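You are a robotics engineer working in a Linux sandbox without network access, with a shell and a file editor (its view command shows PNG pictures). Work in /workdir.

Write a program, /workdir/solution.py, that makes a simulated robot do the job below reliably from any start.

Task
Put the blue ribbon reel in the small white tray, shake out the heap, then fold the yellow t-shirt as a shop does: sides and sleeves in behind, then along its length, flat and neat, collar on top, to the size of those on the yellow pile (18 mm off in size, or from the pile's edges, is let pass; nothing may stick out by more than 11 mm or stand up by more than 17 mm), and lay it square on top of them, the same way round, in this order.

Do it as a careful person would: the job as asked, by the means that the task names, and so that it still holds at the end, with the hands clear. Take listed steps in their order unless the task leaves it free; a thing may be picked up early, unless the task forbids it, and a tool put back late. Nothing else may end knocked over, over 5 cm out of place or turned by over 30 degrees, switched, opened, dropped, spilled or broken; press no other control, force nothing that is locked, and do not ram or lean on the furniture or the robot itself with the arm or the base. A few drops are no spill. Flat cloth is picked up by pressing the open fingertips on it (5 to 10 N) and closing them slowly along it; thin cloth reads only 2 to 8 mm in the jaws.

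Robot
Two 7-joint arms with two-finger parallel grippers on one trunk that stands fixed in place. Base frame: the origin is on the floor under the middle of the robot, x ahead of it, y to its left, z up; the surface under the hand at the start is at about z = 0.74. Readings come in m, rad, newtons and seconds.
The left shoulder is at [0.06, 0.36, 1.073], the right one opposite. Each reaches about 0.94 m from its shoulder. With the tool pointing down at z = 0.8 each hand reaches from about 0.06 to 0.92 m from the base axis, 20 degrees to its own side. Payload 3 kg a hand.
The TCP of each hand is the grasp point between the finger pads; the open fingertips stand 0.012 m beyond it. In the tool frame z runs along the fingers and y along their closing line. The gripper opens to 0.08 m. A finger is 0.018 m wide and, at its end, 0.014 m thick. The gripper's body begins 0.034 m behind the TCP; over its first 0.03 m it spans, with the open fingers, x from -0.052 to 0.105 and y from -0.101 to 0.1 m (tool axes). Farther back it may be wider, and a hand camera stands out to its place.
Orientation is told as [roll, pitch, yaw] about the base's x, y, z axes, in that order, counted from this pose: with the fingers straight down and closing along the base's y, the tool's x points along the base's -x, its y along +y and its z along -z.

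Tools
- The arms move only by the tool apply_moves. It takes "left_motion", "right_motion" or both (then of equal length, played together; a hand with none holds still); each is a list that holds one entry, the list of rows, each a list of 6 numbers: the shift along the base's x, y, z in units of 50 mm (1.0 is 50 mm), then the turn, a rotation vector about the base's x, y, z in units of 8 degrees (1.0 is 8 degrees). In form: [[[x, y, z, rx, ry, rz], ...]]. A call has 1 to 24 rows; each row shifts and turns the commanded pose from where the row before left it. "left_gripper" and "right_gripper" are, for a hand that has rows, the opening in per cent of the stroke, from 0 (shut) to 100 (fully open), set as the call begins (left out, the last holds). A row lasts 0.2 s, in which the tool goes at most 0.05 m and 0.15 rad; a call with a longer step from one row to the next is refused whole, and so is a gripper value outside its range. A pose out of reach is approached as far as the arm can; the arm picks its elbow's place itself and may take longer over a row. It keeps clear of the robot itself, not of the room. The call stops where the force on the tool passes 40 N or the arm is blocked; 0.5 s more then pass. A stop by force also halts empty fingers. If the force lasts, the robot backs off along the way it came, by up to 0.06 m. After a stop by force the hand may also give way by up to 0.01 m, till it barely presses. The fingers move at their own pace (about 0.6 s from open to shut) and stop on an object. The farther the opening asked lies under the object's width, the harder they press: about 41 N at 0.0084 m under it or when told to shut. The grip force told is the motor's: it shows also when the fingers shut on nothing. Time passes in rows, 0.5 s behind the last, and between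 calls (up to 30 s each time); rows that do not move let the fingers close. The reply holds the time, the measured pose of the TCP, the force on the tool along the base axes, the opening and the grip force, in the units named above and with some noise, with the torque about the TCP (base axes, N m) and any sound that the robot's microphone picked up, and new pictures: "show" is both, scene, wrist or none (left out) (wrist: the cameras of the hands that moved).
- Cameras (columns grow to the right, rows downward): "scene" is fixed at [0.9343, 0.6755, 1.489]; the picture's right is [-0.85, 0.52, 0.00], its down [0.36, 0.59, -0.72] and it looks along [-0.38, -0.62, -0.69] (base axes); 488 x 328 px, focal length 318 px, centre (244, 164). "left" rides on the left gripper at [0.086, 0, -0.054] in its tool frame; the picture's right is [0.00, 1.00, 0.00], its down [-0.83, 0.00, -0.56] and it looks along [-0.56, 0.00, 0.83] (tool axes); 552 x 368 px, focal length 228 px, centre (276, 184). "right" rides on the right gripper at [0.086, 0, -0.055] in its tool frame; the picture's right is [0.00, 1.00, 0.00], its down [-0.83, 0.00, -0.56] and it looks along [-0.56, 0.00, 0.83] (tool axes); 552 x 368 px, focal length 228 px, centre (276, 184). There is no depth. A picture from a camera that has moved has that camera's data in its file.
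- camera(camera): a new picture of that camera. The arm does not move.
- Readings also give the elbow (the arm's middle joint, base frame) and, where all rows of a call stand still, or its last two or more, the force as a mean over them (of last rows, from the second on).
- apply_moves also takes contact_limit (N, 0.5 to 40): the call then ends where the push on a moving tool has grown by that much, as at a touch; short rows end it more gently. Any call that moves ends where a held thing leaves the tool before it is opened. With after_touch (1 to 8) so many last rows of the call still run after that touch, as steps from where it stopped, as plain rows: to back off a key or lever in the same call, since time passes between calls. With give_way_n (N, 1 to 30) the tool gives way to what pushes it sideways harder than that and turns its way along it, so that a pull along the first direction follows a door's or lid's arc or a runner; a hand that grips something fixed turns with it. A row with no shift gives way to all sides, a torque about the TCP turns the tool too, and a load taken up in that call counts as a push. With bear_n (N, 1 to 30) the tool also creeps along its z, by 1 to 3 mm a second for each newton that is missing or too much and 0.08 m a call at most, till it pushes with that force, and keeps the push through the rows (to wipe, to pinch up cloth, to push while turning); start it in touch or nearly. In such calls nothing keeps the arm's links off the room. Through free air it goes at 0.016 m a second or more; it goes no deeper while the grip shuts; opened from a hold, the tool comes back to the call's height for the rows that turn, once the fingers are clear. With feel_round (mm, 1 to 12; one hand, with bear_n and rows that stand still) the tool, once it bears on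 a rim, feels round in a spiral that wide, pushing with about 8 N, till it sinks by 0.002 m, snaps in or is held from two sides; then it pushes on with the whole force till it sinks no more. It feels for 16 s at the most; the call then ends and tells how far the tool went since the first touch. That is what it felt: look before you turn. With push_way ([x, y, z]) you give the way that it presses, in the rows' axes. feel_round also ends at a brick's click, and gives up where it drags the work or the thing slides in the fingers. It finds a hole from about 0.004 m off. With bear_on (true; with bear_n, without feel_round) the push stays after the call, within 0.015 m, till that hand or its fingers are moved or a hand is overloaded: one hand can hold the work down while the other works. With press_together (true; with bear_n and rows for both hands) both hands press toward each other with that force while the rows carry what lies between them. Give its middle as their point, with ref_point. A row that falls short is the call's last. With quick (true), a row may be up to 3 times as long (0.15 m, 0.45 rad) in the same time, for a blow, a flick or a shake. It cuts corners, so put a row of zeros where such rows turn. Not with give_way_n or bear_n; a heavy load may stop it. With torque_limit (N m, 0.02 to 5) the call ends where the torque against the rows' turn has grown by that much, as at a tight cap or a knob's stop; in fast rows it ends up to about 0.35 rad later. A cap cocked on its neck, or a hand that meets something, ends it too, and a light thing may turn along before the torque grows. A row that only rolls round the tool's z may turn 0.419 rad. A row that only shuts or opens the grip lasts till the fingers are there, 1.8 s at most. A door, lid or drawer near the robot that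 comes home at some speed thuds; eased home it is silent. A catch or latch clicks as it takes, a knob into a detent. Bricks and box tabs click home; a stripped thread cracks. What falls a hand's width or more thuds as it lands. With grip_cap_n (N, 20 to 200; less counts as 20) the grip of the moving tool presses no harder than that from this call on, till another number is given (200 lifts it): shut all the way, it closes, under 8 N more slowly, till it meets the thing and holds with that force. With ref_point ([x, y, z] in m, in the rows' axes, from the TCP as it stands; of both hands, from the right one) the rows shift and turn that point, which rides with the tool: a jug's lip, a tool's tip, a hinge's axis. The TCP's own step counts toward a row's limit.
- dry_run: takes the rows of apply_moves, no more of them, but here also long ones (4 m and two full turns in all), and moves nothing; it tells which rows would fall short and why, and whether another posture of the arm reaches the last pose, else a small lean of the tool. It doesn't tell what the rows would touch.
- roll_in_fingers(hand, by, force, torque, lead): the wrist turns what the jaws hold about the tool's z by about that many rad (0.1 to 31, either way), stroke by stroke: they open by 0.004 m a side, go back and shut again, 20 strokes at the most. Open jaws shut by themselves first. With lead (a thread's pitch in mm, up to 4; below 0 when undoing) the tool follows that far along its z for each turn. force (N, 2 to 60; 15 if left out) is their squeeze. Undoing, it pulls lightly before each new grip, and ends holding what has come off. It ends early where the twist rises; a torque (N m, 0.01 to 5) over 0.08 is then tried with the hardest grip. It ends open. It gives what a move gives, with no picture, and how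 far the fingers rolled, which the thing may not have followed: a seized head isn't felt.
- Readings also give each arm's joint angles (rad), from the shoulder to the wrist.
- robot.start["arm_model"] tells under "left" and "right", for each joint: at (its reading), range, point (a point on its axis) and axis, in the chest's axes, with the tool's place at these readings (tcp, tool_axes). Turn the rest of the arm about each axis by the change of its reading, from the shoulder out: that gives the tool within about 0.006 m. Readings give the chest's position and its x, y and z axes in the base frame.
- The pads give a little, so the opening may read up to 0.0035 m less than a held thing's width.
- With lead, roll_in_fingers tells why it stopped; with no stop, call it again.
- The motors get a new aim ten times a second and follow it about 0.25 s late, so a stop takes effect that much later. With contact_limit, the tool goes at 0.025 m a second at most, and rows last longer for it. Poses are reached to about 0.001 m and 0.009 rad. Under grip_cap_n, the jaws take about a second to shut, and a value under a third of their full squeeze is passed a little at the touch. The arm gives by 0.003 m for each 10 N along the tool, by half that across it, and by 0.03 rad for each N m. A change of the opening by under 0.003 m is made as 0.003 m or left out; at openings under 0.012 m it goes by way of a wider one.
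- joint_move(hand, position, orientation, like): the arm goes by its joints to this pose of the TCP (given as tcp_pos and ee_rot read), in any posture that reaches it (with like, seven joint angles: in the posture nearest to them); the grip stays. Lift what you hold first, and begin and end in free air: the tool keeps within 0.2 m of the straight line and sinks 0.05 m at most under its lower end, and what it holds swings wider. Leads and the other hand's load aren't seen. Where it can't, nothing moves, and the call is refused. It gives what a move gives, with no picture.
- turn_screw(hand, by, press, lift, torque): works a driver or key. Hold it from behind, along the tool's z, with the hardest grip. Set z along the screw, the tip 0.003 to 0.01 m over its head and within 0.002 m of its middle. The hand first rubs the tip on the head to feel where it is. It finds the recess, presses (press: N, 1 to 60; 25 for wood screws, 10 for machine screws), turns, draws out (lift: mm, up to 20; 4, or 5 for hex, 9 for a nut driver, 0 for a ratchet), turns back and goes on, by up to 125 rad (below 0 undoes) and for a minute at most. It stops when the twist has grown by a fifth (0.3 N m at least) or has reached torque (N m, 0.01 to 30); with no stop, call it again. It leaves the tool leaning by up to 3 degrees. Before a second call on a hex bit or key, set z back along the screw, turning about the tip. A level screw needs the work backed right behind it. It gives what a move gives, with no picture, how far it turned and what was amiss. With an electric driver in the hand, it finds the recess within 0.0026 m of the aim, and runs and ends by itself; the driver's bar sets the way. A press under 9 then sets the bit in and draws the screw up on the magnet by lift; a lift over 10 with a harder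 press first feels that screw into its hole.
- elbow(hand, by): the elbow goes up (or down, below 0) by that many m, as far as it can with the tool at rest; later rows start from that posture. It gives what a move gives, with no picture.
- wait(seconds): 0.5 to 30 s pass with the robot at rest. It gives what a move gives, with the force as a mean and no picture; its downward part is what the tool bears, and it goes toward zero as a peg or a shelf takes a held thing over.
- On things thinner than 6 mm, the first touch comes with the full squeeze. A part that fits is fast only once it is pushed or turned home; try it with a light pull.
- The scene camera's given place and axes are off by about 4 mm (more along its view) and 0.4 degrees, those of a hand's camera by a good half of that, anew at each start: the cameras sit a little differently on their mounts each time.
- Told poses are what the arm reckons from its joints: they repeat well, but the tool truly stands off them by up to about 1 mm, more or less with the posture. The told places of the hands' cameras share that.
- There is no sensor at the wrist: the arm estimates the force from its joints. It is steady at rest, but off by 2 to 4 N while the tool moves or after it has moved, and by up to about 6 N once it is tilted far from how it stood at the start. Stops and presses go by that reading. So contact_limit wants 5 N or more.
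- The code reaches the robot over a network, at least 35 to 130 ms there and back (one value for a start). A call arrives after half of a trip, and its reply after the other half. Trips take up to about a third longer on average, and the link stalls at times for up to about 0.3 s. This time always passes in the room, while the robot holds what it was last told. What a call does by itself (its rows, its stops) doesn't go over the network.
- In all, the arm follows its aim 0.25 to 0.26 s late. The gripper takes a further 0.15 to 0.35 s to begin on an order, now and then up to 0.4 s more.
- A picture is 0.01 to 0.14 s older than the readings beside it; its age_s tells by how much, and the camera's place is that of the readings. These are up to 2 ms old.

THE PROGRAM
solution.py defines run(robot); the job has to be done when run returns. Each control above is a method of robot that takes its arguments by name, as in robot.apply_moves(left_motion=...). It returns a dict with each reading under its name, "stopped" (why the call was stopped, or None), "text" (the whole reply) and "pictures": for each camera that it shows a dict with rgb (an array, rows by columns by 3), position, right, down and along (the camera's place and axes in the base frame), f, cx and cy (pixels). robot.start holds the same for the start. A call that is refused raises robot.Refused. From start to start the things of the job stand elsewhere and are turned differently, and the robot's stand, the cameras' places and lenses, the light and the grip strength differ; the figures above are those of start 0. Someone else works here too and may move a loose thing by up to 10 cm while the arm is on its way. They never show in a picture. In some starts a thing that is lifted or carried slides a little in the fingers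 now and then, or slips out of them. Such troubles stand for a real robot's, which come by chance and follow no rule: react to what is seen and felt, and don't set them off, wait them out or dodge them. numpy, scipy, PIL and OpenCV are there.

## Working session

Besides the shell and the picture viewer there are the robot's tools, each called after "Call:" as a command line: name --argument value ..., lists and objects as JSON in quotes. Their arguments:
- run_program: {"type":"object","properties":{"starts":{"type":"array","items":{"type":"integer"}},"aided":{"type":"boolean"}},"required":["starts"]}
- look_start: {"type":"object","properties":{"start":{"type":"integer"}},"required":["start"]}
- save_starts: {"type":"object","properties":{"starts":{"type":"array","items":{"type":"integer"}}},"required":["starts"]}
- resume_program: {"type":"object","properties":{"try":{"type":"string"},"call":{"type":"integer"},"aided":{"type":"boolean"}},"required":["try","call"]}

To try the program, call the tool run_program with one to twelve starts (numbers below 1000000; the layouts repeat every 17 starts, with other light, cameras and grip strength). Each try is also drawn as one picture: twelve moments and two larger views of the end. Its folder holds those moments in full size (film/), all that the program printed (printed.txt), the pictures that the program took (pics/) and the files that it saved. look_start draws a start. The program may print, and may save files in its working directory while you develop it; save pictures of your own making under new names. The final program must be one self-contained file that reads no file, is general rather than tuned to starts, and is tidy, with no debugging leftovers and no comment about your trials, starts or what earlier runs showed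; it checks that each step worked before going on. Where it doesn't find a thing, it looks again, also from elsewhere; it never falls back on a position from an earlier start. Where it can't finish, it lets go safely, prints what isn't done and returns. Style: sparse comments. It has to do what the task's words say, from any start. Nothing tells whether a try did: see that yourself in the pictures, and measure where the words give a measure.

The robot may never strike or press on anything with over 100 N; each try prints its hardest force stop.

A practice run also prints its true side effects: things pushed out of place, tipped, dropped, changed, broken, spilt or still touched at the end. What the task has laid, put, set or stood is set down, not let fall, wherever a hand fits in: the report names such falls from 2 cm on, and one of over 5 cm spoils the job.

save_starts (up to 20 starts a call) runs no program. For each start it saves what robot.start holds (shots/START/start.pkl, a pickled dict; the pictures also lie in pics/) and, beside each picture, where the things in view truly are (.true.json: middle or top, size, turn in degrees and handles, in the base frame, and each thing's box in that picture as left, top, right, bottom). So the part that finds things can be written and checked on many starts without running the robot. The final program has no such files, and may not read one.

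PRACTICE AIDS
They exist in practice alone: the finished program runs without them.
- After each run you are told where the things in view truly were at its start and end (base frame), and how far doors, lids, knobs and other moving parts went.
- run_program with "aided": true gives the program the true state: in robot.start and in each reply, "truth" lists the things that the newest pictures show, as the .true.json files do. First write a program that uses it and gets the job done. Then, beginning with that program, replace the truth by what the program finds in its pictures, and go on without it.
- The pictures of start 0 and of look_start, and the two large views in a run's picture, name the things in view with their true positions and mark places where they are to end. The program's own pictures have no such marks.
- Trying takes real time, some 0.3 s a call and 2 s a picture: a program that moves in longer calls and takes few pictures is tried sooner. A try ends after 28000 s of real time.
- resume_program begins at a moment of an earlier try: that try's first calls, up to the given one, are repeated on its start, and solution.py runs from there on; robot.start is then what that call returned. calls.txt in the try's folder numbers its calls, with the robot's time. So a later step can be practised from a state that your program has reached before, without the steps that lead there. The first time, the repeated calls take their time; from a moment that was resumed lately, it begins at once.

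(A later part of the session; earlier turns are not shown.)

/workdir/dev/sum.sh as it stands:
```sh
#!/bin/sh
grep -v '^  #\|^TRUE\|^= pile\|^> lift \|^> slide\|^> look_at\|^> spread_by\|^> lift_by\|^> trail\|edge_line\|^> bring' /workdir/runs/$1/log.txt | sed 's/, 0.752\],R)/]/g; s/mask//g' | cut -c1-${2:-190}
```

Call:
run_program --starts '[72,73,75,76,79,80,82,83,84,71,81,68]' --aided true

```text
start 72: the program ran to its end; ended at 607 s after 260 calls; force stops 0; side effects: tee board was pushed out of place; picture: runs/052_start72/film.png
truly, at the start (base frame, m): blue ribbon reel middle [0.458, 0.072, 0.8], turned -78.0 degrees; small white tray top [0.685, -0.465, 0.744], turned -69.0 degrees; yellow t-shirt middle [0.758, 0.426, 0.775], its own corners (two of the hem, then the upper outer ends) [[0.817, 0.453, 0.741], [0.768, 0.404, 0.741], [0.654, 0.433, 0.742], [0.732, 0.464, 0.741]], the middle of its top edge [0.742, 0.447, 0.817], 17% lying open; folded yellow t-shirt middle [0.523, 0.085, 0.779], turned -77.0 degrees; folded yellow t-shirt middle [0.531, 0.095, 0.758], turned -79.0 degrees; grey pile mat middle [0.526, 0.087, 0.744], turned -78.0 degrees
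truly, at the end (base frame, m): blue ribbon reel middle [0.684, -0.469, 0.755], turned -135.0 degrees; small white tray top [0.685, -0.465, 0.744], turned -68.0 degrees; yellow t-shirt middle [0.638, 0.297, 0.761], its own corners (two of the hem, then the upper outer ends) [[0.581, 0.25, 0.741], [0.494, 0.159, 0.742], [0.516, 0.169, 0.765], [0.684, 0.288, 0.769]], the middle of its top edge [0.647, 0.28, 0.741], 24% lying open; folded yellow t-shirt middle [0.439, -0.333, 0.779], turned -4.0 degrees

start 73: the program ran to its end; ended at 395 s after 179 calls; force stops 0; side effects: none; picture: runs/052_start73/film.png
truly, at the start (base frame, m): blue ribbon reel middle [0.486, 0.139, 0.8], turned -97.0 degrees; small white tray top [0.685, -0.525, 0.744], turned -61.0 degrees; yellow t-shirt middle [0.742, 0.422, 0.775], its own corners (two of the hem, then the upper outer ends) [[0.8, 0.451, 0.741], [0.752, 0.4, 0.741], [0.637, 0.425, 0.742], [0.714, 0.459, 0.741]], the middle of its top edge [0.724, 0.442, 0.817], 17% lying open; folded yellow t-shirt middle [0.552, 0.13, 0.779], turned -97.0 degrees; folded yellow t-shirt middle [0.558, 0.125, 0.758], turned -98.0 degrees; grey pile mat middle [0.556, 0.13, 0.744], turned -97.0 degrees
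truly, at the end (base frame, m): blue ribbon reel middle [0.685, -0.525, 0.755], turned -161.0 degrees; small white tray top [0.686, -0.526, 0.744], turned -61.0 degrees; yellow t-shirt middle [0.545, 0.131, 0.799], its own corners (two of the hem, then the upper outer ends) [[0.648, 0.17, 0.797], [0.645, 0.064, 0.799], [0.59, 0.174, 0.801], [0.593, 0.087, 0.798]], the middle of its top edge [0.666, 0.109, 0.787], 29% lying open

start 75: the program ran to its end; ended at 640 s after 269 calls; force stops 0; side effects: tee board was pushed out of place; picture: runs/052_start75/film.png
truly, at the start (base frame, m): blue ribbon reel middle [0.514, 0.095, 0.8], turned -100.0 degrees; small white tray top [0.758, -0.529, 0.744], turned -93.0 degrees; yellow t-shirt middle [0.722, 0.375, 0.775], its own corners (two of the hem, then the upper outer ends) [[0.783, 0.396, 0.741], [0.729, 0.352, 0.741], [0.618, 0.393, 0.742], [0.7, 0.416, 0.741]], the middle of its top edge [0.707, 0.397, 0.817], 17% lying open; folded yellow t-shirt middle [0.579, 0.083, 0.779], turned -99.0 degrees; folded yellow t-shirt middle [0.585, 0.076, 0.758], turned -101.0 degrees; grey pile mat middle [0.583, 0.083, 0.744], turned -100.0 degrees
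truly, at the end (base frame, m): blue ribbon reel middle [0.756, -0.531, 0.755], turned -159.0 degrees; small white tray top [0.759, -0.529, 0.744], turned -93.0 degrees; yellow t-shirt middle [0.595, 0.143, 0.754], its own corners (two of the hem, then the upper outer ends) [[0.407, -0.05, 0.749], [0.543, 0.09, 0.752], [0.729, 0.392, 0.754], [0.513, 0.013, 0.745]], the middle of its top edge [0.577, 0.225, 0.742], 36% lying open; folded yellow t-shirt middle [0.473, -0.345, 0.779], turned -2.0 degrees

start 76: the program ran to its end; ended at 684 s after 306 calls; force stops 3, the hardest at 40 N; side effects: tee board was pushed out of place; picture: runs/052_start76/film.png
truly, at the start (base frame, m): blue ribbon reel middle [0.399, 0.193, 0.8], turned -99.0 degrees; small white tray top [0.64, -0.452, 0.744], turned -75.0 degrees; yellow t-shirt middle [0.701, 0.466, 0.775], its own corners (two of the hem, then the upper outer ends) [[0.761, 0.49, 0.741], [0.709, 0.444, 0.741], [0.597, 0.479, 0.742], [0.677, 0.506, 0.741]], the middle of its top edge [0.685, 0.488, 0.817], 17% lying open; folded yellow t-shirt middle [0.465, 0.182, 0.779], turned -98.0 degrees; folded yellow t-shirt middle [0.471, 0.176, 0.758], turned -100.0 degrees; grey pile mat middle [0.468, 0.182, 0.744], turned -99.0 degrees
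truly, at the end (base frame, m): blue ribbon reel middle [0.641, -0.451, 0.755], turned -167.0 degrees; small white tray top [0.641, -0.452, 0.744], turned -75.0 degrees; yellow t-shirt middle [0.599, -0.123, 0.744], its own corners (two of the hem, then the upper outer ends) [[0.423, 0.11, 0.742], [0.722, 0.151, 0.755], [0.579, -0.223, 0.753], [0.381, -0.273, 0.741]], the middle of its top edge [0.654, -0.337, 0.742], 82% lying open; folded yellow t-shirt middle [0.435, 0.402, 0.779], turned -173.0 degrees

start 79: the program ran to its end; ended at 400 s after 183 calls; force stops 0; side effects: none; picture: runs/052_start79/film.png
truly, at the start (base frame, m): blue ribbon reel middle [0.542, 0.105, 0.8], turned -100.0 degrees; small white tray top [0.741, -0.538, 0.744], turned -85.0 degrees; yellow t-shirt middle [0.794, 0.368, 0.775], its own corners (two of the hem, then the upper outer ends) [[0.854, 0.395, 0.741], [0.804, 0.346, 0.741], [0.69, 0.376, 0.742], [0.769, 0.406, 0.741]], the middle of its top edge [0.778, 0.388, 0.817], 17% lying open; folded yellow t-shirt middle [0.607, 0.093, 0.779], turned -99.0 degrees; folded yellow t-shirt middle [0.613, 0.086, 0.758], turned -100.0 degrees; grey pile mat middle [0.611, 0.093, 0.744], turned -100.0 degrees
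truly, at the end (base frame, m): blue ribbon reel middle [0.741, -0.539, 0.755], turned -159.0 degrees; small white tray top [0.741, -0.538, 0.744], turned -85.0 degrees; yellow t-shirt middle [0.594, 0.096, 0.799], its own corners (two of the hem, then the upper outer ends) [[0.668, 0.178, 0.808], [0.689, 0.039, 0.803], [0.636, 0.139, 0.8], [0.642, 0.053, 0.797]], the middle of its top edge [0.714, 0.069, 0.785], 30% lying open

start 80: the program ran to its end; ended at 417 s after 190 calls; force stops 0; side effects: none; picture: runs/052_start80/film.png
truly, at the start (base frame, m): blue ribbon reel middle [0.543, 0.075, 0.8], turned -71.0 degrees; small white tray top [0.768, -0.56, 0.744], turned -106.0 degrees; yellow t-shirt middle [0.654, -0.253, 0.776], its own corners (two of the hem, then the upper outer ends) [[0.581, -0.249, 0.743], [0.666, -0.231, 0.76], [0.67, -0.354, 0.741], [0.6, -0.176, 0.741]], the middle of its top edge [0.747, -0.3, 0.742], 17% lying open; folded yellow t-shirt middle [0.606, 0.095, 0.779], turned -71.0 degrees; folded yellow t-shirt middle [0.613, 0.103, 0.758], turned -72.0 degrees; grey pile mat middle [0.61, 0.097, 0.744], turned -71.0 degrees
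truly, at the end (base frame, m): blue ribbon reel middle [0.764, -0.56, 0.755], turned -129.0 degrees; small white tray top [0.768, -0.56, 0.744], turned -106.0 degrees; yellow t-shirt middle [0.6, 0.096, 0.8], its own corners (two of the hem, then the upper outer ends) [[0.688, 0.147, 0.796], [0.701, 0.073, 0.797], [0.616, 0.136, 0.802], [0.652, 0.068, 0.8]], the middle of its top edge [0.715, 0.136, 0.789], 29% lying open

start 82: the program ran to its end; ended at 377 s after 164 calls; force stops 0; side effects: none; picture: runs/052_start82/film.png
truly, at the start (base frame, m): blue ribbon reel middle [0.478, 0.109, 0.8], turned -105.0 degrees; small white tray top [0.676, -0.526, 0.744], turned -86.0 degrees; yellow t-shirt middle [0.734, 0.428, 0.775], its own corners (two of the hem, then the upper outer ends) [[0.794, 0.453, 0.741], [0.742, 0.406, 0.741], [0.63, 0.441, 0.742], [0.71, 0.468, 0.741]], the middle of its top edge [0.718, 0.45, 0.817], 17% lying open; folded yellow t-shirt middle [0.542, 0.092, 0.779], turned -104.0 degrees; folded yellow t-shirt middle [0.548, 0.087, 0.758], turned -105.0 degrees; grey pile mat middle [0.546, 0.091, 0.744], turned -105.0 degrees
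truly, at the end (base frame, m): blue ribbon reel middle [0.675, -0.527, 0.755], turned -168.0 degrees; small white tray top [0.676, -0.526, 0.744], turned -86.0 degrees; yellow t-shirt middle [0.534, 0.097, 0.8], its own corners (two of the hem, then the upper outer ends) [[0.601, 0.132, 0.808], [0.612, 0.016, 0.798], [0.587, 0.135, 0.808], [0.566, 0.026, 0.802]], the middle of its top edge [0.649, 0.079, 0.771], 28% lying open

start 83: the program ran to its end; ended at 655 s after 276 calls; force stops 0; side effects: tee board was pushed out of place; picture: runs/052_start83/film.png
truly, at the start (base frame, m): blue ribbon reel middle [0.511, -0.152, 0.8], turned -91.0 degrees; small white tray top [0.726, -0.792, 0.744], turned -70.0 degrees; yellow t-shirt middle [0.806, 0.17, 0.775], its own corners (two of the hem, then the upper outer ends) [[0.865, 0.198, 0.741], [0.816, 0.148, 0.741], [0.702, 0.177, 0.742], [0.78, 0.208, 0.741]], the middle of its top edge [0.789, 0.191, 0.817], 17% lying open; folded yellow t-shirt middle [0.577, -0.153, 0.779], turned -90.0 degrees; folded yellow t-shirt middle [0.583, -0.151, 0.758], turned -91.0 degrees; grey pile mat middle [0.581, -0.152, 0.744], turned -91.0 degrees
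truly, at the end (base frame, m): blue ribbon reel middle [0.725, -0.79, 0.755], turned -149.0 degrees; small white tray top [0.726, -0.793, 0.744], turned -70.0 degrees; yellow t-shirt middle [0.638, -0.308, 0.746], its own corners (two of the hem, then the upper outer ends) [[0.7, -0.113, 0.77], [0.523, -0.062, 0.743], [0.413, -0.445, 0.744], [0.602, -0.434, 0.753]], the middle of its top edge [0.692, -0.521, 0.742], 68% lying open

start 84: the program ran to its end; ended at 1141 s after 577 calls; force stops 36, the hardest at 79 N; side effects: linen napkin was pushed out of place; picture: runs/052_start84/film.png
truly, at the start (base frame, m): blue ribbon reel middle [0.537, -0.034, 0.8], turned -64.0 degrees; small white tray top [0.728, -0.524, 0.744], turned -120.0 degrees; yellow t-shirt middle [0.8, 0.366, 0.775], its own corners (two of the hem, then the upper outer ends) [[0.861, 0.388, 0.741], [0.808, 0.343, 0.741], [0.697, 0.382, 0.742], [0.778, 0.406, 0.741]], the middle of its top edge [0.785, 0.388, 0.817], 17% lying open; folded yellow t-shirt middle [0.596, -0.005, 0.779], turned -63.0 degrees; folded yellow t-shirt middle [0.602, -0.001, 0.758], turned -65.0 degrees; grey pile mat middle [0.599, -0.003, 0.744], turned -64.0 degrees
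truly, at the end (base frame, m): blue ribbon reel middle [0.725, -0.522, 0.755], turned -112.0 degrees; small white tray top [0.728, -0.524, 0.744], turned -120.0 degrees; yellow t-shirt middle [0.589, -0.004, 0.799], its own corners (two of the hem, then the upper outer ends) [[0.65, 0.084, 0.797], [0.703, 0.005, 0.799], [0.599, 0.054, 0.8], [0.656, -0.013, 0.799]], the middle of its top edge [0.703, 0.038, 0.781], 30% lying open; moss disc middle [0.879, 0.03, 1.492], turned -90.0 degrees; screw-on bud middle [0.92, -0.118, 1.516], turned -90.0 degrees

start 71: the program ran to its end; ended at 483 s after 205 calls; force stops 0; side effects: none; picture: runs/052_start71/film.png
truly, at the start (base frame, m): blue ribbon reel middle [0.402, -0.228, 0.8], turned -72.0 degrees; small white tray top [0.639, -0.71, 0.744], turned -63.0 degrees; yellow t-shirt middle [0.707, 0.171, 0.775], its own corners (two of the hem, then the upper outer ends) [[0.768, 0.194, 0.741], [0.715, 0.148, 0.741], [0.603, 0.185, 0.742], [0.684, 0.211, 0.741]], the middle of its top edge [0.692, 0.193, 0.817], 17% lying open; folded yellow t-shirt middle [0.465, -0.207, 0.779], turned -71.0 degrees; folded yellow t-shirt middle [0.472, -0.199, 0.758], turned -73.0 degrees; grey pile mat middle [0.468, -0.206, 0.744], turned -72.0 degrees
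truly, at the end (base frame, m): blue ribbon reel middle [0.638, -0.708, 0.755], turned -125.0 degrees; small white tray top [0.64, -0.71, 0.744], turned -63.0 degrees; yellow t-shirt middle [0.467, -0.206, 0.799], its own corners (two of the hem, then the upper outer ends) [[0.554, -0.123, 0.788], [0.579, -0.222, 0.795], [0.505, -0.159, 0.796], [0.507, -0.227, 0.806]], the middle of its top edge [0.574, -0.164, 0.778], 29% lying open

start 81: the program ran to its end; ended at 671 s after 294 calls; force stops 0; side effects: tee board was pushed out of place; picture: runs/052_start81/film.png
truly, at the start (base frame, m): blue ribbon reel middle [0.48, 0.21, 0.8], turned -98.0 degrees; small white tray top [0.681, -0.468, 0.744], turned -75.0 degrees; yellow t-shirt middle [0.746, 0.473, 0.775], its own corners (two of the hem, then the upper outer ends) [[0.807, 0.494, 0.741], [0.753, 0.45, 0.741], [0.642, 0.491, 0.742], [0.724, 0.514, 0.741]], the middle of its top edge [0.731, 0.495, 0.817], 17% lying open; folded yellow t-shirt middle [0.546, 0.201, 0.779], turned -97.0 degrees; folded yellow t-shirt middle [0.552, 0.196, 0.758], turned -98.0 degrees; grey pile mat middle [0.55, 0.201, 0.744], turned -98.0 degrees
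truly, at the end (base frame, m): blue ribbon reel middle [0.682, -0.468, 0.755], turned -162.0 degrees; small white tray top [0.681, -0.468, 0.744], turned -75.0 degrees; yellow t-shirt middle [0.521, 0.203, 0.745], its own corners (two of the hem, then the upper outer ends) [[0.41, -0.034, 0.742], [0.627, -0.056, 0.753], [0.754, 0.285, 0.753], [0.539, 0.321, 0.741]], the middle of its top edge [0.52, 0.411, 0.742], 77% lying open; folded yellow t-shirt middle [0.44, -0.339, 0.779], turned -6.0 degrees

start 68: the program ran to its end; ended at 352 s after 163 calls; force stops 0; side effects: none; picture: runs/052_start68/film.png
truly, at the start (base frame, m): blue ribbon reel middle [0.455, 0.069, 0.8], turned -93.0 degrees; small white tray top [0.67, -0.473, 0.744], turned -53.0 degrees; yellow t-shirt middle [0.749, 0.419, 0.775], its own corners (two of the hem, then the upper outer ends) [[0.81, 0.44, 0.741], [0.756, 0.396, 0.741], [0.645, 0.437, 0.742], [0.727, 0.46, 0.741]], the middle of its top edge [0.734, 0.441, 0.817], 17% lying open; folded yellow t-shirt middle [0.521, 0.065, 0.779], turned -93.0 degrees; folded yellow t-shirt middle [0.527, 0.064, 0.758], turned -94.0 degrees; grey pile mat middle [0.525, 0.065, 0.744], turned -93.0 degrees; small white tray middle [0.67, -0.473, 0.75], turned -53.0 degrees
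truly, at the end (base frame, m): blue ribbon reel middle [0.67, -0.475, 0.755], turned -151.0 degrees; small white tray top [0.671, -0.473, 0.744], turned -53.0 degrees; yellow t-shirt middle [0.51, 0.064, 0.799], its own corners (two of the hem, then the upper outer ends) [[0.577, 0.137, 0.805], [0.6, 0.01, 0.797], [0.554, 0.114, 0.803], [0.558, 0.02, 0.802]], the middle of its top edge [0.632, 0.056, 0.777], 29% lying open
```

```bash
cd /workdir; for s in 72 75 76; do echo "=== $s"; sh dev/sum.sh 052_start$s 200 | grep -v "^T \(far\|leaned\|strip\|both\|laid\)\|^  \|^Traceback\|^$\|^During\|seen_in\|PROFILE half"; done
```

```text
=== 72
> survey real 1
> pick [0.458, 0.074, 0.789] 0 real 6
> put 0 real 12
> make_room (0.039) real 30
> work_on (0.039) (0.000) real 53
= fit_shirt Lie([0.69, 0.555],-8.5,m0.19,ov0.222)
> start_afresh (0.039) real 53
> work_on (0.066) (0.000) real 286
= fit_shirt Lie([0.556, 0.215],-108.1,m0.25,ov0.371)
> spread {left:([0.754, 0.373],right:([0.466, 0.029]} 0.620 0.440 real 286
> work_on (0.101) (0.000) real 595
= fit_shirt Lie([0.782, 0.182],145.2,m0.49,ov0.568)
= best_hold (0.956,False,({left:([0.798, 0.418],right:([0.559, 0.045]},0.490,0.380))
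> spread {left:([0.798, 0.418],right:([0.559, 0.045]} 0.490 0.380 0 real 595
> work_on (0.120) (0.001) real 832
= fit_shirt Lie([0.67, 0.154],-9.3,m0.54,ov0.640)
= best_hold (0.062,False,({left:([0.481, 0.333],right:([0.423, 0.033]},0.311,0.460))
> spread {left:([0.481, 0.333],right:([0.423, 0.033]} 0.311 0.460 20 real 832
> work_on (0.160) (0.004) real 1024
= fit_shirt Lie([0.594, 0.09],160.2,m0.69,ov0.909)
> fold_near_side {left:([0.373, 0.072],right:([0.753, -0.066]} 0.423 real 1024
Shaking the shirt out again: a move was stopped: stopped in row 4 (right hand): the held thing left the tool; the commanded pose is now the measured one
> let_go real 1090
> work_on (0.128) (0.002) real 1105
= fit_shirt Lie([0.568, 0.069],158.9,m0.44,ov0.723)
= best_hold (0.467,True,({left:([0.413, 0.221],right:([0.787, 0.081]},0.423,0.370))
> spread {left:([0.413, 0.221],right:([0.787, 0.081]} 0.423 0.370 0 real 1105
> work_on (0.130) (0.004) real 1335
= fit_shirt Lie([0.629, 0.164],87.7,m0.57,ov0.732)
> fold_near_side {left:([0.539, 0.367],right:([0.532, -0.049]} 0.423 real 1336
> fold_far_side real 1516
= fit_shirt Lie([0.491, 0.18],83.0,m0.92,ov0.953)
PROFILE strip [103, 103, 104, 104, 103, 103, 105, 102] [103, 103, 104, 104, 105, 103, 103, 105] width [206, 206, 208, 208, 208, 206, 208, 207]
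= find_strip Box([0.493, 0.175],82.0,[0.488, 0.206])
> fold_onto_pile Box([0.493, 0.175],82.0,[0.488, 0.206]) real 1626
> take_middle Box([0.493, 0.169],82.0,[0.488, 0.206]) real 1644
GAPS 0.0067 0.0023
T patted own (  88   72  58) ( 110  -50  54) (  48   45  60) (  52  -20  58) neck ( 123   -3  40) corners (-106 -101  51) (-116  110  54) ( 123 -103  70) ( 113  117  62) top 0.816 real 1929
> check_packet 0.000 real 1929
EXTENT [-120. -112.] [122. 118.] print [-19.  -6.]
= packet_errors [0.01, -0.002, 0.015, 0.021]
Folding the shirt again: the shirt does not lie square on the pile
> take_back real 1938
> set_down right [0.554, 0.15] real 2077
> work_on (0.026) (0.000) real 2247
= fit_shirt Lie([0.432, 0.221],-91.1,m0.18,ov0.146)
> start_afresh (0.026) real 2247
> work_on (0.033) (0.001) real 2518
= fit_shirt Lie([0.734, 0.12],152.5,m0.18,ov0.186)
> start_afresh (0.033) real 2519
> work_on (0.044) (0.000) real 2776
= fit_shirt Lie([0.545, 0.295],-52.1,m0.21,ov0.252)
> start_afresh (0.044) real 2776
RuntimeError: dev time limit
RuntimeError: dev time limit
=== 75
> survey real 1
> pick [0.51, 0.094, 0.789] 0 real 8
> put 0 real 17
> make_room (0.031) real 38
> work_on (0.032) (0.000) real 65
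= fit_shirt Lie([0.618, 0.514],-4.9,m0.22,ov0.185)
> start_afresh (0.032) real 66
> work_on (0.068) (0.000) real 306
= fit_shirt Lie([0.566, 0.237],58.4,m0.24,ov0.387)
> spread {left:([0.74, 0.371],right:([0.558, -0.04]} 0.620 0.440 real 306
> work_on (0.125) (0.000) real 560
= fit_shirt Lie([0.763, 0.194],3.0,m0.53,ov0.695)
= best_hold (0.137,True,({left:([0.553, 0.326],right:([0.553, 0.031]},0.311,0.460))
> spread {left:([0.553, 0.326],right:([0.553, 0.031]} 0.311 0.460 20 real 560
> work_on (0.164) (0.004) real 720
= fit_shirt Lie([0.627, 0.099],157.6,m0.82,ov0.930)
> fold_near_side {left:([0.408, 0.081],right:([0.788, -0.069]} 0.423 real 721
> fold_far_side real 937
= fit_shirt Lie([0.515, 0.17],82.6,m0.92,ov0.958)
PROFILE strip [98, 100, 102, 100, 100, 102, 103, 103] [101, 101, 102, 103, 103, 100, 100, 103] width [199, 201, 204, 203, 203, 202, 203, 206]
= find_strip Box([0.516, 0.165],82.7,[0.491, 0.201])
> fold_onto_pile Box([0.516, 0.165],82.7,[0.491, 0.201]) real 1049
> take_middle Box([0.515, 0.159],82.7,[0.491, 0.201]) real 1067
GAPS 0.0067 0.002
T patted own (  77   93  62) ( 114  -47  52) (  35   37  65) (  56  -45  59) neck ( 119    5  36) corners (-102 -100  60) (-117   98  62) ( 119 -104  54) ( 109  105  52) top 0.821 real 1431
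> check_packet 0.000 real 1431
EXTENT [-125. -103.] [125. 124.] print [-20.   1.]
= packet_errors [0.016, 0.006, 0.012, 0.02]
Folding the shirt again: the shirt does not lie square on the pile
> take_back real 1442
> set_down right [0.596, 0.15] real 1618
> work_on (0.026) (0.000) real 1729
= fit_shirt Lie([0.734, -0.009],-11.1,m0.17,ov0.150)
> start_afresh (0.026) real 1730
> work_on (0.041) (0.000) real 1928
= fit_shirt Lie([0.72, 0.173],45.0,m0.22,ov0.228)
> spread {left:([0.743, 0.401],right:([0.483, 0.11]} 0.620 0.440 real 1928
> work_on (0.089) (0.001) real 2148
= fit_shirt Lie([0.841, 0.166],52.9,m0.30,ov0.498)
> spread {left:([0.629, 0.05],right:([0.839, -0.13]} 0.620 0.440 real 2148
> work_on (0.151) (0.004) real 2379
= fit_shirt Lie([0.645, 0.145],-172.4,m0.62,ov0.854)
= best_hold (0.657,False,({left:([0.461, 0.044],right:([0.839, 0.07]},0.423,0.370))
> spread {left:([0.461, 0.044],right:([0.839, 0.07]} 0.423 0.370 0 real 2380
> work_on (0.122) (0.000) real 2770
= fit_shirt Lie([0.591, 0.175],92.3,m0.31,ov0.690)
= best_hold (0.220,False,({left:([0.685, 0.379],right:([0.688, -0.033]},0.423,0.370))
> spread {left:([0.685, 0.379],right:([0.688, -0.033]} 0.423 0.370 0 real 2770
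> work_on (0.082) (0.000) real 2973
= fit_shirt Lie([0.733, 0.123],77.1,m0.28,ov0.460)
> start_afresh (0.082) real 2973
RuntimeError: dev time limit
RuntimeError: dev time limit
=== 76
> survey real 1
> pick [0.394, 0.19, 0.789] 0 real 5
> put 0 real 11
> make_room (0.038) real 30
Trying the heap again: a pinch came up empty
> set_down left [0.54, -0.18] real 216
> work_on (0.024) (0.000) real 369
= fit_shirt Lie([0.564, -0.004],-139.2,m0.14,ov0.134)
> start_afresh (0.024) real 369
> work_on (0.058) (0.000) real 568
= fit_shirt Lie([0.611, -0.04],140.2,m0.24,ov0.329)
> spread {left:([0.463, 0.111],right:([0.683, -0.296]} 0.620 0.440 real 568
> work_on (0.104) (0.000) real 799
= fit_shirt Lie([0.737, -0.088],136.0,m0.31,ov0.600)
> spread {left:([0.818, 0.152],right:([0.583, -0.032]} 0.620 0.440 real 799
> work_on (0.135) (0.000) real 1038
= fit_shirt Lie([0.634, -0.066],-1.4,m0.44,ov0.763)
= best_hold (0.376,True,({left:([0.412, -0.21],right:([0.747, -0.296]},0.343,0.440))
> spread {left:([0.412, -0.21],right:([0.747, -0.296]} 0.343 0.440 0 real 1038
> work_on (0.158) (0.002) real 1197
= fit_shirt Lie([0.593, -0.091],-103.8,m0.65,ov0.886)
> fold_near_side {left:([0.549, 0.1],right:([0.439, -0.261]} 0.423 real 1198
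> fold_far_side real 1372
= fit_shirt Lie([0.473, -0.107],-82.6,m0.81,ov0.923)
PROFILE strip [101, 98, 86, 83, 84, 90, 97, 102] [95, 95, 98, 100, 100, 101, 98, 95] width [196, 193, 184, 183, 184, 191, 195, 197]
= find_strip Box([0.468, -0.105],-83.1,[0.49, 0.187])
> fold_onto_pile Box([0.468, -0.105],-83.1,[0.49, 0.187]) real 1472
> take_middle Box([0.467, -0.099],-83.1,[0.49, 0.187]) real 1487
GAPS 0.0032 0.0029
Folding the shirt again: a move was stopped: stopped in row 5 (left hand): the arm was blocked (arm near the other arm); the commanded pose is now the measured one
> take_back real 1740
> set_down left [0.494, -0.086] real 1880
Trying the mat again: a move was stopped: stopped in row 4 (right hand): the force on the tool passed its limit at 40 N (the readings are from after the stop); the commanded pose is now the measured o
> work_on (0.031) (0.001) real 1972
= fit_shirt Lie([0.414, -0.203],18.3,m0.16,ov0.175)
> start_afresh (0.031) real 1972
> work_on (0.076) (0.000) real 2156
= fit_shirt Lie([0.516, -0.206],-57.6,m0.25,ov0.430)
> spread {left:([0.41, 0.002],right:([0.691, -0.312]} 0.620 0.440 real 2156
> work_on (0.088) (0.002) real 2412
= fit_shirt Lie([0.76, -0.14],-61.7,m0.23,ov0.503)
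> start_afresh (0.088) real 2412
> work_on (0.074) (0.000) real 2605
= fit_shirt Lie([0.599, -0.057],-6.7,m0.24,ov0.399)
> spread {left:([0.395, 0.116],right:([0.694, -0.304]} 0.620 0.440 real 2606
> work_on (0.114) (0.000) real 2821
= fit_shirt Lie([0.756, -0.088],-137.5,m0.53,ov0.633)
= best_hold (0.493,True,({left:([0.811, 0.176],right:([0.548, -0.149]},0.432,0.390))
> spread {left:([0.811, 0.176],right:([0.548, -0.149]} 0.432 0.390 0 real 2822
> work_on (0.131) (0.000) real 2984
= fit_shirt Lie([0.621, -0.114],-83.1,m0.39,ov0.725)
= best_hold (0.070,False,({left:([0.5, 0.083],right:([0.55, -0.327]},0.432,0.390))
> spread {left:([0.5, 0.083],right:([0.55, -0.327]} 0.432 0.390 0 real 2984
RuntimeError: dev time limit
RuntimeError: dev time limit
```

```bash
cd /workdir; for s in 83 81 84; do echo "=== $s"; sh dev/sum.sh 052_start$s 200 | grep -v "^T \(far\|leaned\|strip\|both\|laid\)\|^  \|^Traceback\|^$\|^During\|seen_in\|PROFILE half"; done
```

```text
=== 83
> survey real 1
> pick [0.512, -0.15, 0.789] 12 real 5
> put 12 real 12
> make_room (0.034) real 38
> set_down right [0.56, -0.5] real 130
> work_on (0.021) (0.000) real 295
= fit_shirt Lie([0.759, -0.363],171.0,m0.16,ov0.116)
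> start_afresh (0.021) real 295
> work_on (0.069) (0.000) real 544
= fit_shirt Lie([0.618, -0.46],43.5,m0.33,ov0.396)
> spread {left:([0.53, -0.22],right:([0.807, -0.48]} 0.620 0.440 real 544
> work_on (0.155) (0.004) real 742
= fit_shirt Lie([0.68, -0.313],-9.4,m0.70,ov0.873)
> fold_near_side {left:([0.445, -0.373],right:([0.843, -0.452]} 0.423 real 742
Shaking the shirt out again: the left hand did not arrive
> let_go real 747
> work_on (0.155) (0.004) real 753
= fit_shirt Lie([0.68, -0.313],-9.5,m0.70,ov0.875)
> fold_near_side {left:([0.445, -0.373],right:([0.845, -0.448]} 0.423 real 753
Shaking the shirt out again: the left hand did not arrive
> let_go real 759
> work_on (0.155) (0.004) real 766
= fit_shirt Lie([0.68, -0.313],-9.4,m0.70,ov0.875)
> fold_near_side {left:([0.446, -0.373],right:([0.845, -0.444]} 0.423 real 766
> fold_far_side real 967
= fit_shirt Lie([0.516, -0.207],-82.2,m0.92,ov0.950)
PROFILE strip [106, 100, 96, 97, 95, 96, 102, 105] [106, 102, 102, 102, 100, 100, 102, 104] width [212, 202, 198, 199, 195, 196, 204, 209]
= find_strip Box([0.518, -0.207],-82.2,[0.48, 0.198])
> fold_onto_pile Box([0.518, -0.207],-82.2,[0.48, 0.198]) real 1067
> take_middle Box([0.517, -0.201],-82.2,[0.48, 0.198]) real 1081
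GAPS 0.0022 0.0071
T patted own ( 116   69  55) (  89  -72  58) (  67   28  57) (  50  -57  64) neck ( 121  -24  45) corners (-118 -106  61) (-106   92  55) ( 109 -120  63) ( 107  108  44) top 0.818 real 1437
> check_packet 0.000 real 1437
EXTENT [-126. -123.] [125. 108.] print [-22.  -9.]
= packet_errors [0.015, 0.007, 0.016, 0.018]
Folding the shirt again: the shirt does not lie square on the pile
> take_back real 1445
> set_down left [0.6, -0.279] real 1612
> work_on (0.027) (0.000) real 1699
= fit_shirt Lie([0.602, -0.445],-119.0,m0.16,ov0.156)
> start_afresh (0.027) real 1700
> work_on (0.044) (0.000) real 1863
= fit_shirt Lie([0.516, -0.416],47.9,m0.26,ov0.250)
> start_afresh (0.044) real 1863
> work_on (0.064) (0.000) real 1993
= fit_shirt Lie([0.504, -0.335],115.6,m0.22,ov0.361)
> spread {left:([0.435, -0.147],right:([0.741, -0.493]} 0.620 0.440 real 1993
Shaking the shirt out again: the shirt slipped out of a hand
> let_go real 2149
> work_on (0.080) (0.000) real 2363
= fit_shirt Lie([0.559, -0.312],105.3,m0.27,ov0.452)
> start_afresh (0.080) real 2363
> work_on (0.054) (0.000) real 2559
= fit_shirt Lie([0.706, -0.24],131.4,m0.23,ov0.267)
> spread {left:([0.436, -0.143],right:([0.742, -0.495]} 0.620 0.440 real 2559
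> work_on (0.126) (0.000) real 2826
= fit_shirt Lie([0.782, -0.307],-10.2,m0.55,ov0.678)
= best_hold (0.096,True,({left:([0.595, -0.115],right:([0.546, -0.419]},0.311,0.460))
> spread {left:([0.595, -0.115],right:([0.546, -0.419]} 0.311 0.460 20 real 2826
> work_on (0.158) (0.000) real 2998
= fit_shirt Lie([0.632, -0.221],-158.6,m0.75,ov0.891)
> spread {left:([0.8, -0.051],right:([0.415, -0.205]} 0.423 0.370 real 2998
RuntimeError: dev time limit
RuntimeError: dev time limit
=== 81
> survey real 1
> pick [0.482, 0.206, 0.789] 0 real 7
> put 0 real 13
> make_room (0.035) real 29
> work_on (0.035) (0.000) real 77
= fit_shirt Lie([0.649, 0.59],-94.6,m0.18,ov0.196)
> start_afresh (0.035) real 77
> work_on (0.070) (0.000) real 327
= fit_shirt Lie([0.563, 0.235],53.1,m0.25,ov0.400)
> spread {left:([0.741, 0.373],right:([0.538, -0.021]} 0.620 0.440 real 327
> work_on (0.129) (0.000) real 584
= fit_shirt Lie([0.714, 0.163],-8.1,m0.57,ov0.713)
= best_hold (0.276,True,({left:([0.528, 0.334],right:([0.48, 0.043]},0.311,0.460))
> spread {left:([0.528, 0.334],right:([0.48, 0.043]} 0.311 0.460 20 real 585
> work_on (0.157) (0.004) real 752
= fit_shirt Lie([0.598, 0.096],156.7,m0.62,ov0.887)
> fold_near_side {left:([0.374, 0.081],right:([0.744, -0.068]} 0.423 real 753
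> fold_far_side real 960
= fit_shirt Lie([0.488, 0.178],83.9,m0.95,ov0.965)
PROFILE strip [90, 99, 100, 101, 101, 101, 103, 101] [100, 102, 102, 101, 101, 100, 102, 104] width [190, 201, 202, 202, 202, 201, 205, 205]
= find_strip Box([0.494, 0.176],83.2,[0.486, 0.201])
> fold_onto_pile Box([0.494, 0.176],83.2,[0.486, 0.201]) real 1111
> take_middle Box([0.493, 0.17],83.2,[0.486, 0.201]) real 1128
GAPS 0.0078 0.0036
T patted own (  54  121  76) (  93  -63  60) (  28   31  64) (  53  -38  59) neck ( 114   -1  47) corners (-121  -93  61) (-120  106  63) ( 102 -109  62) ( 109  102  60) top 0.82 real 1430
> check_packet 0.000 real 1430
EXTENT [-125. -111.] [114. 122.] print [-26.   1.]
= packet_errors [0.015, -0.005, 0.019, 0.014]
Folding the shirt again: the shirt does not lie square on the pile
> take_back real 1439
> set_down right [0.55, 0.15] real 1620
> work_on (0.025) (0.000) real 1711
= fit_shirt Lie([0.724, 0.134],143.2,m0.17,ov0.143)
> start_afresh (0.025) real 1711
> work_on (0.029) (0.001) real 1912
= fit_shirt Lie([0.589, 0.386],-180.0,m0.17,ov0.169)
> start_afresh (0.029) real 1912
> work_on (0.051) (0.000) real 2082
= fit_shirt Lie([0.534, 0.278],-45.1,m0.21,ov0.290)
> start_afresh (0.051) real 2082
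> work_on (0.088) (0.000) real 2277
= fit_shirt Lie([0.535, 0.241],66.5,m0.29,ov0.485)
> spread {left:([0.774, 0.384],right:([0.384, 0.068]} 0.620 0.440 real 2278
> work_on (0.100) (0.000) real 2511
= fit_shirt Lie([0.807, 0.21],-138.5,m0.35,ov0.490)
> spread {left:([0.612, 0.104],right:([0.802, -0.032]} 0.620 0.440 real 2511
> work_on (0.140) (0.000) real 2751
= fit_shirt Lie([0.604, 0.18],28.0,m0.37,ov0.781)
= best_hold (1.178,True,({left:([0.675, 0.353],right:([0.368, 0.17]},0.423,0.370))
> spread {left:([0.675, 0.353],right:([0.368, 0.17]} 0.423 0.370 0 real 2751
> work_on (0.145) (0.004) real 2946
= fit_shirt Lie([0.604, 0.145],104.7,m0.58,ov0.804)
> fold_near_side {left:([0.45, 0.307],right:([0.565, -0.083]} 0.423 real 2946
> fold_far_side real 3162
RuntimeError: dev time limit
RuntimeError: dev time limit
=== 84
> survey real 1
> pick [0.534, -0.036, 0.789] 0 real 6
> put 0 real 12
> make_room (0.042) real 26
> work_on (0.042) (0.000) real 51
= fit_shirt Lie([0.871, 0.227],72.0,m0.17,ov0.240)
> start_afresh (0.042) real 51
> work_on (0.069) (0.000) real 269
= fit_shirt Lie([0.711, 0.055],135.4,m0.32,ov0.332)
> spread {left:([0.755, 0.37],right:([0.47, -0.044]} 0.620 0.440 real 270
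> work_on (0.102) (0.000) real 490
= fit_shirt Lie([0.833, 0.114],125.3,m0.45,ov0.545)
= best_hold (0.667,False,({left:([0.579, 0.066],right:([0.837, -0.145]},0.343,0.440))
> spread {left:([0.579, 0.066],right:([0.837, -0.145]} 0.343 0.440 0 real 490
> work_on (0.151) (0.000) real 678
= fit_shirt Lie([0.644, 0.134],106.4,m0.61,ov0.826)
= best_hold (0.214,True,({left:([0.836, 0.309],right:([0.394, 0.159]},0.490,0.380))
> spread {left:([0.836, 0.309],right:([0.394, 0.159]} 0.490 0.380 0 real 678
> work_on (0.132) (0.000) real 851
= fit_shirt Lie([0.675, 0.152],2.4,m0.58,ov0.716)
= best_hold (0.126,False,({left:([0.45, 0.29],right:([0.467, 0.002]},0.311,0.460))
> spread {left:([0.45, 0.29],right:([0.467, 0.002]} 0.311 0.460 20 real 852
> work_on (0.182) (0.000) real 1053
= fit_shirt Lie([0.626, 0.082],160.4,m0.85,ov0.929)
> spread {left:([0.402, 0.06],right:([0.813, -0.09]} 0.423 0.370 real 1053
> work_on (0.139) (0.000) real 1201
= fit_shirt Lie([0.667, 0.155],88.5,m0.58,ov0.757)
> fold_near_side {left:([0.569, 0.357],right:([0.57, -0.069]} 0.423 real 1201
> fold_far_side real 1387
= fit_shirt Lie([0.516, 0.181],82.8,m0.86,ov0.907)
PROFILE strip [100, 99, 101, 102, 102, 101, 104, 104] [101, 100, 100, 100, 100, 101, 102, 104] width [201, 199, 201, 202, 202, 202, 206, 208]
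= find_strip Box([0.517, 0.184],82.5,[0.498, 0.201])
> fold_onto_pile Box([0.517, 0.184],82.5,[0.498, 0.201]) real 1522
> take_middle Box([0.517, 0.178],82.5,[0.498, 0.201]) real 1540
GAPS 0.0072 0.0025
T patted own (  92   54  57) ( 102  -41  59) (  32   49  60) (  53  -36  59) neck ( 118  -12  42) corners (-112 -102  65) (-123   96  60) ( 117 -103  67) ( 102  113  57) top 0.818 real 1887
> check_packet 0.000 real 1887
Folding the shirt again: the shirt does not lie square on the pile
> take_back real 1897
> set_down right [0.596, 0.15] real 1951
> work_on (0.014) (0.000) real 2032
= fit_shirt Lie([0.749, -0.676],-134.8,m0.14,ov0.075)
> start_afresh (0.014) real 2032
Shaking the shirt out again: a pinch came up empty
> let_go real 2048
> work_on (0.014) (0.000) real 2059
= fit_shirt Lie([0.705, -1.073],124.8,m0.15,ov0.094)
> start_afresh (0.014) real 2059
Shaking the shirt out again: a move was stopped: stopped in row 9 (right hand): the force on the tool passed its limit at 40 N (the readings are from after the stop); the commanded pose is now the mea
> let_go real 2076
> work_on (0.012) (0.000) real 2087
= fit_shirt Lie([0.734, -0.677],-133.5,m0.15,ov0.067)
> start_afresh (0.012) real 2087
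Shaking the shirt out again: a move was stopped: stopped in row 20 (right hand): the force on the tool passed its limit at 79 N (the readings are from after the stop); the commanded pose is now the me
> let_go real 2092
> work_on (0.011) (0.000) real 2103
= fit_shirt Lie([0.778, -0.666],-144.4,m0.14,ov0.061)
> start_afresh (0.011) real 2103
Shaking the shirt out again: a pinch came up empty
> let_go real 2119
> work_on (0.014) (0.000) real 2130
= fit_shirt Lie([0.679, -1.06],115.8,m0.15,ov0.088)
> start_afresh (0.014) real 2131
Shaking the shirt out again: a pinch came up empty
> let_go real 2146
> work_on (0.012) (0.000) real 2158
= fit_shirt Lie([0.738, -0.677],-133.9,m0.17,ov0.068)
> start_afresh (0.012) real 2158
Shaking the shirt out again: a move was stopped: stopped in row 23 (right hand): the force on the tool passed its limit at 40 N (the readings are from after the stop); the commanded pose is now the me
> let_go real 2164
> work_on (0.013) (0.000) real 2176
= fit_shirt Lie([0.652, -0.722],167.3,m0.15,ov0.069)
> start_afresh (0.013) real 2176
Shaking the shirt out again: a move was stopped: stopped in row 19 (right hand): the force on the tool passed its limit at 40 N (the readings are from after the stop); the commanded pose is now the me
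> let_go real 2182
> work_on (0.013) (0.000) real 2195
= fit_shirt Lie([0.627, -0.757],177.6,m0.14,ov0.076)
> start_afresh (0.013) real 2195
Shaking the shirt out again: a move was stopped: stopped in row 19 (right hand): the force on the tool passed its limit at 40 N (the readings are from after the stop); the commanded pose is now the me
> let_go real 2202
> work_on (0.027) (0.000) real 2214
= fit_shirt Lie([0.626, -0.986],-175.8,m0.24,ov0.135)
> start_afresh (0.027) real 2214
Shaking the shirt out again: a pinch came up empty
> let_go real 2224
> work_on (0.018) (0.000) real 2235
= fit_shirt Lie([0.849, -0.689],-52.1,m0.16,ov0.098)
> start_afresh (0.018) real 2236
Shaking the shirt out again: a pinch came up empty
> let_go real 2254
> work_on (0.012) (0.000) real 2265
= fit_shirt Lie([0.713, -1.084],127.1,m0.13,ov0.077)
> start_afresh (0.012) real 2265
Shaking the shirt out again: a move was stopped: stopped in row 24 (right hand): the force on the tool passed its limit at 40 N (the readings are from after the stop); the commanded pose is now the me
> let_go real 2273
> work_on (0.016) (0.000) real 2284
= fit_shirt Lie([0.665, -1.047],114.3,m0.17,ov0.103)
> start_afresh (0.016) real 2285
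Shaking the shirt out again: a move was stopped: stopped in row 5 (right hand): the force on the tool passed its limit at 40 N (the readings are from after the stop); the commanded pose is now the mea
> let_go real 2295
> work_on (0.012) (0.000) real 2308
= fit_shirt Lie([0.623, -0.765],179.6,m0.13,ov0.069)
> start_afresh (0.012) real 2308
Shaking the shirt out again: a pinch came up empty
> let_go real 2325
> work_on (0.011) (0.000) real 2336
= fit_shirt Lie([0.623, -0.761],178.8,m0.14,ov0.065)
> start_afresh (0.011) real 2336
Shaking the shirt out again: a move was stopped: stopped in row 19 (right hand): the force on the tool passed its limit at 43 N (the readings are from after the stop); the commanded pose is now the me
> let_go real 2342
> work_on (0.013) (0.000) real 2354
= fit_shirt Lie([0.757, -0.672],-137.5,m0.16,ov0.071)
> start_afresh (0.013) real 2354
Shaking the shirt out again: a move was stopped: stopped in row 10 (right hand): the force on the tool passed its limit at 40 N (the readings are from after the stop); the commanded pose is now the me
> let_go real 2373
> work_on (0.012) (0.000) real 2385
= fit_shirt Lie([0.75, -0.673],-136.5,m0.15,ov0.067)
> start_afresh (0.012) real 2385
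Shaking the shirt out again: the shirt slipped out of a hand
> let_go real 2399
> work_on (0.015) (0.000) real 2409
= fit_shirt Lie([0.702, -1.074],124.0,m0.16,ov0.098)
> start_afresh (0.015) real 2409
Shaking the shirt out again: a pinch came up empty
> let_go real 2426
> work_on (0.013) (0.000) real 2440
= fit_shirt Lie([0.751, -0.671],-137.9,m0.16,ov0.071)
> start_afresh (0.013) real 2440
Shaking the shirt out again: the right hand did not arrive
> let_go real 2448
> work_on (0.016) (0.000) real 2460
= fit_shirt Lie([0.753, -0.674],-137.1,m0.17,ov0.086)
> start_afresh (0.016) real 2460
Shaking the shirt out again: a move was stopped: stopped in row 21 (right hand): the force on the tool passed its limit at 40 N (the readings are from after the stop); the commanded pose is now the me
> let_go real 2466
> work_on (0.014) (0.000) real 2478
= fit_shirt Lie([0.643, -0.608],64.5,m0.22,ov0.079)
> start_afresh (0.014) real 2479
Shaking the shirt out again: a pinch came up empty
> let_go real 2494
> work_on (0.014) (0.000) real 2505
= fit_shirt Lie([0.774, -0.669],-141.7,m0.17,ov0.076)
> start_afresh (0.014) real 2506
Shaking the shirt out again: a move was stopped: stopped in row 20 (right hand): the force on the tool passed its limit at 40 N (the readings are from after the stop); the commanded pose is now the me
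> let_go real 2512
> work_on (0.017) (0.000) real 2524
= fit_shirt Lie([0.618, -0.605],63.6,m0.23,ov0.094)
> start_afresh (0.017) real 2524
Shaking the shirt out again: the shirt slipped out of a hand
> let_go real 2537
> work_on (0.017) (0.000) real 2548
= fit_shirt Lie([0.775, -0.672],-141.3,m0.22,ov0.092)
> start_afresh (0.017) real 2548
Shaking the shirt out again: a pinch came up empty
> let_go real 2565
> work_on (0.017) (0.000) real 2577
= fit_shirt Lie([0.861, -0.698],-69.5,m0.19,ov0.096)
> start_afresh (0.017) real 2577
Shaking the shirt out again: a pinch came up empty
> let_go real 2594
> work_on (0.016) (0.000) real 2606
= fit_shirt Lie([0.863, -0.695],-68.8,m0.19,ov0.090)
> start_afresh (0.016) real 2607
Shaking the shirt out again: a pinch came up empty
> let_go real 2623
> work_on (0.014) (0.000) real 2636
= fit_shirt Lie([0.647, -0.609],65.1,m0.21,ov0.075)
> start_afresh (0.014) real 2636
Shaking the shirt out again: a pinch came up empty
> let_go real 2653
> let_go real 2655
Not done: the shirt does not lie folded on the pile (the shirt would not lie flat).
```

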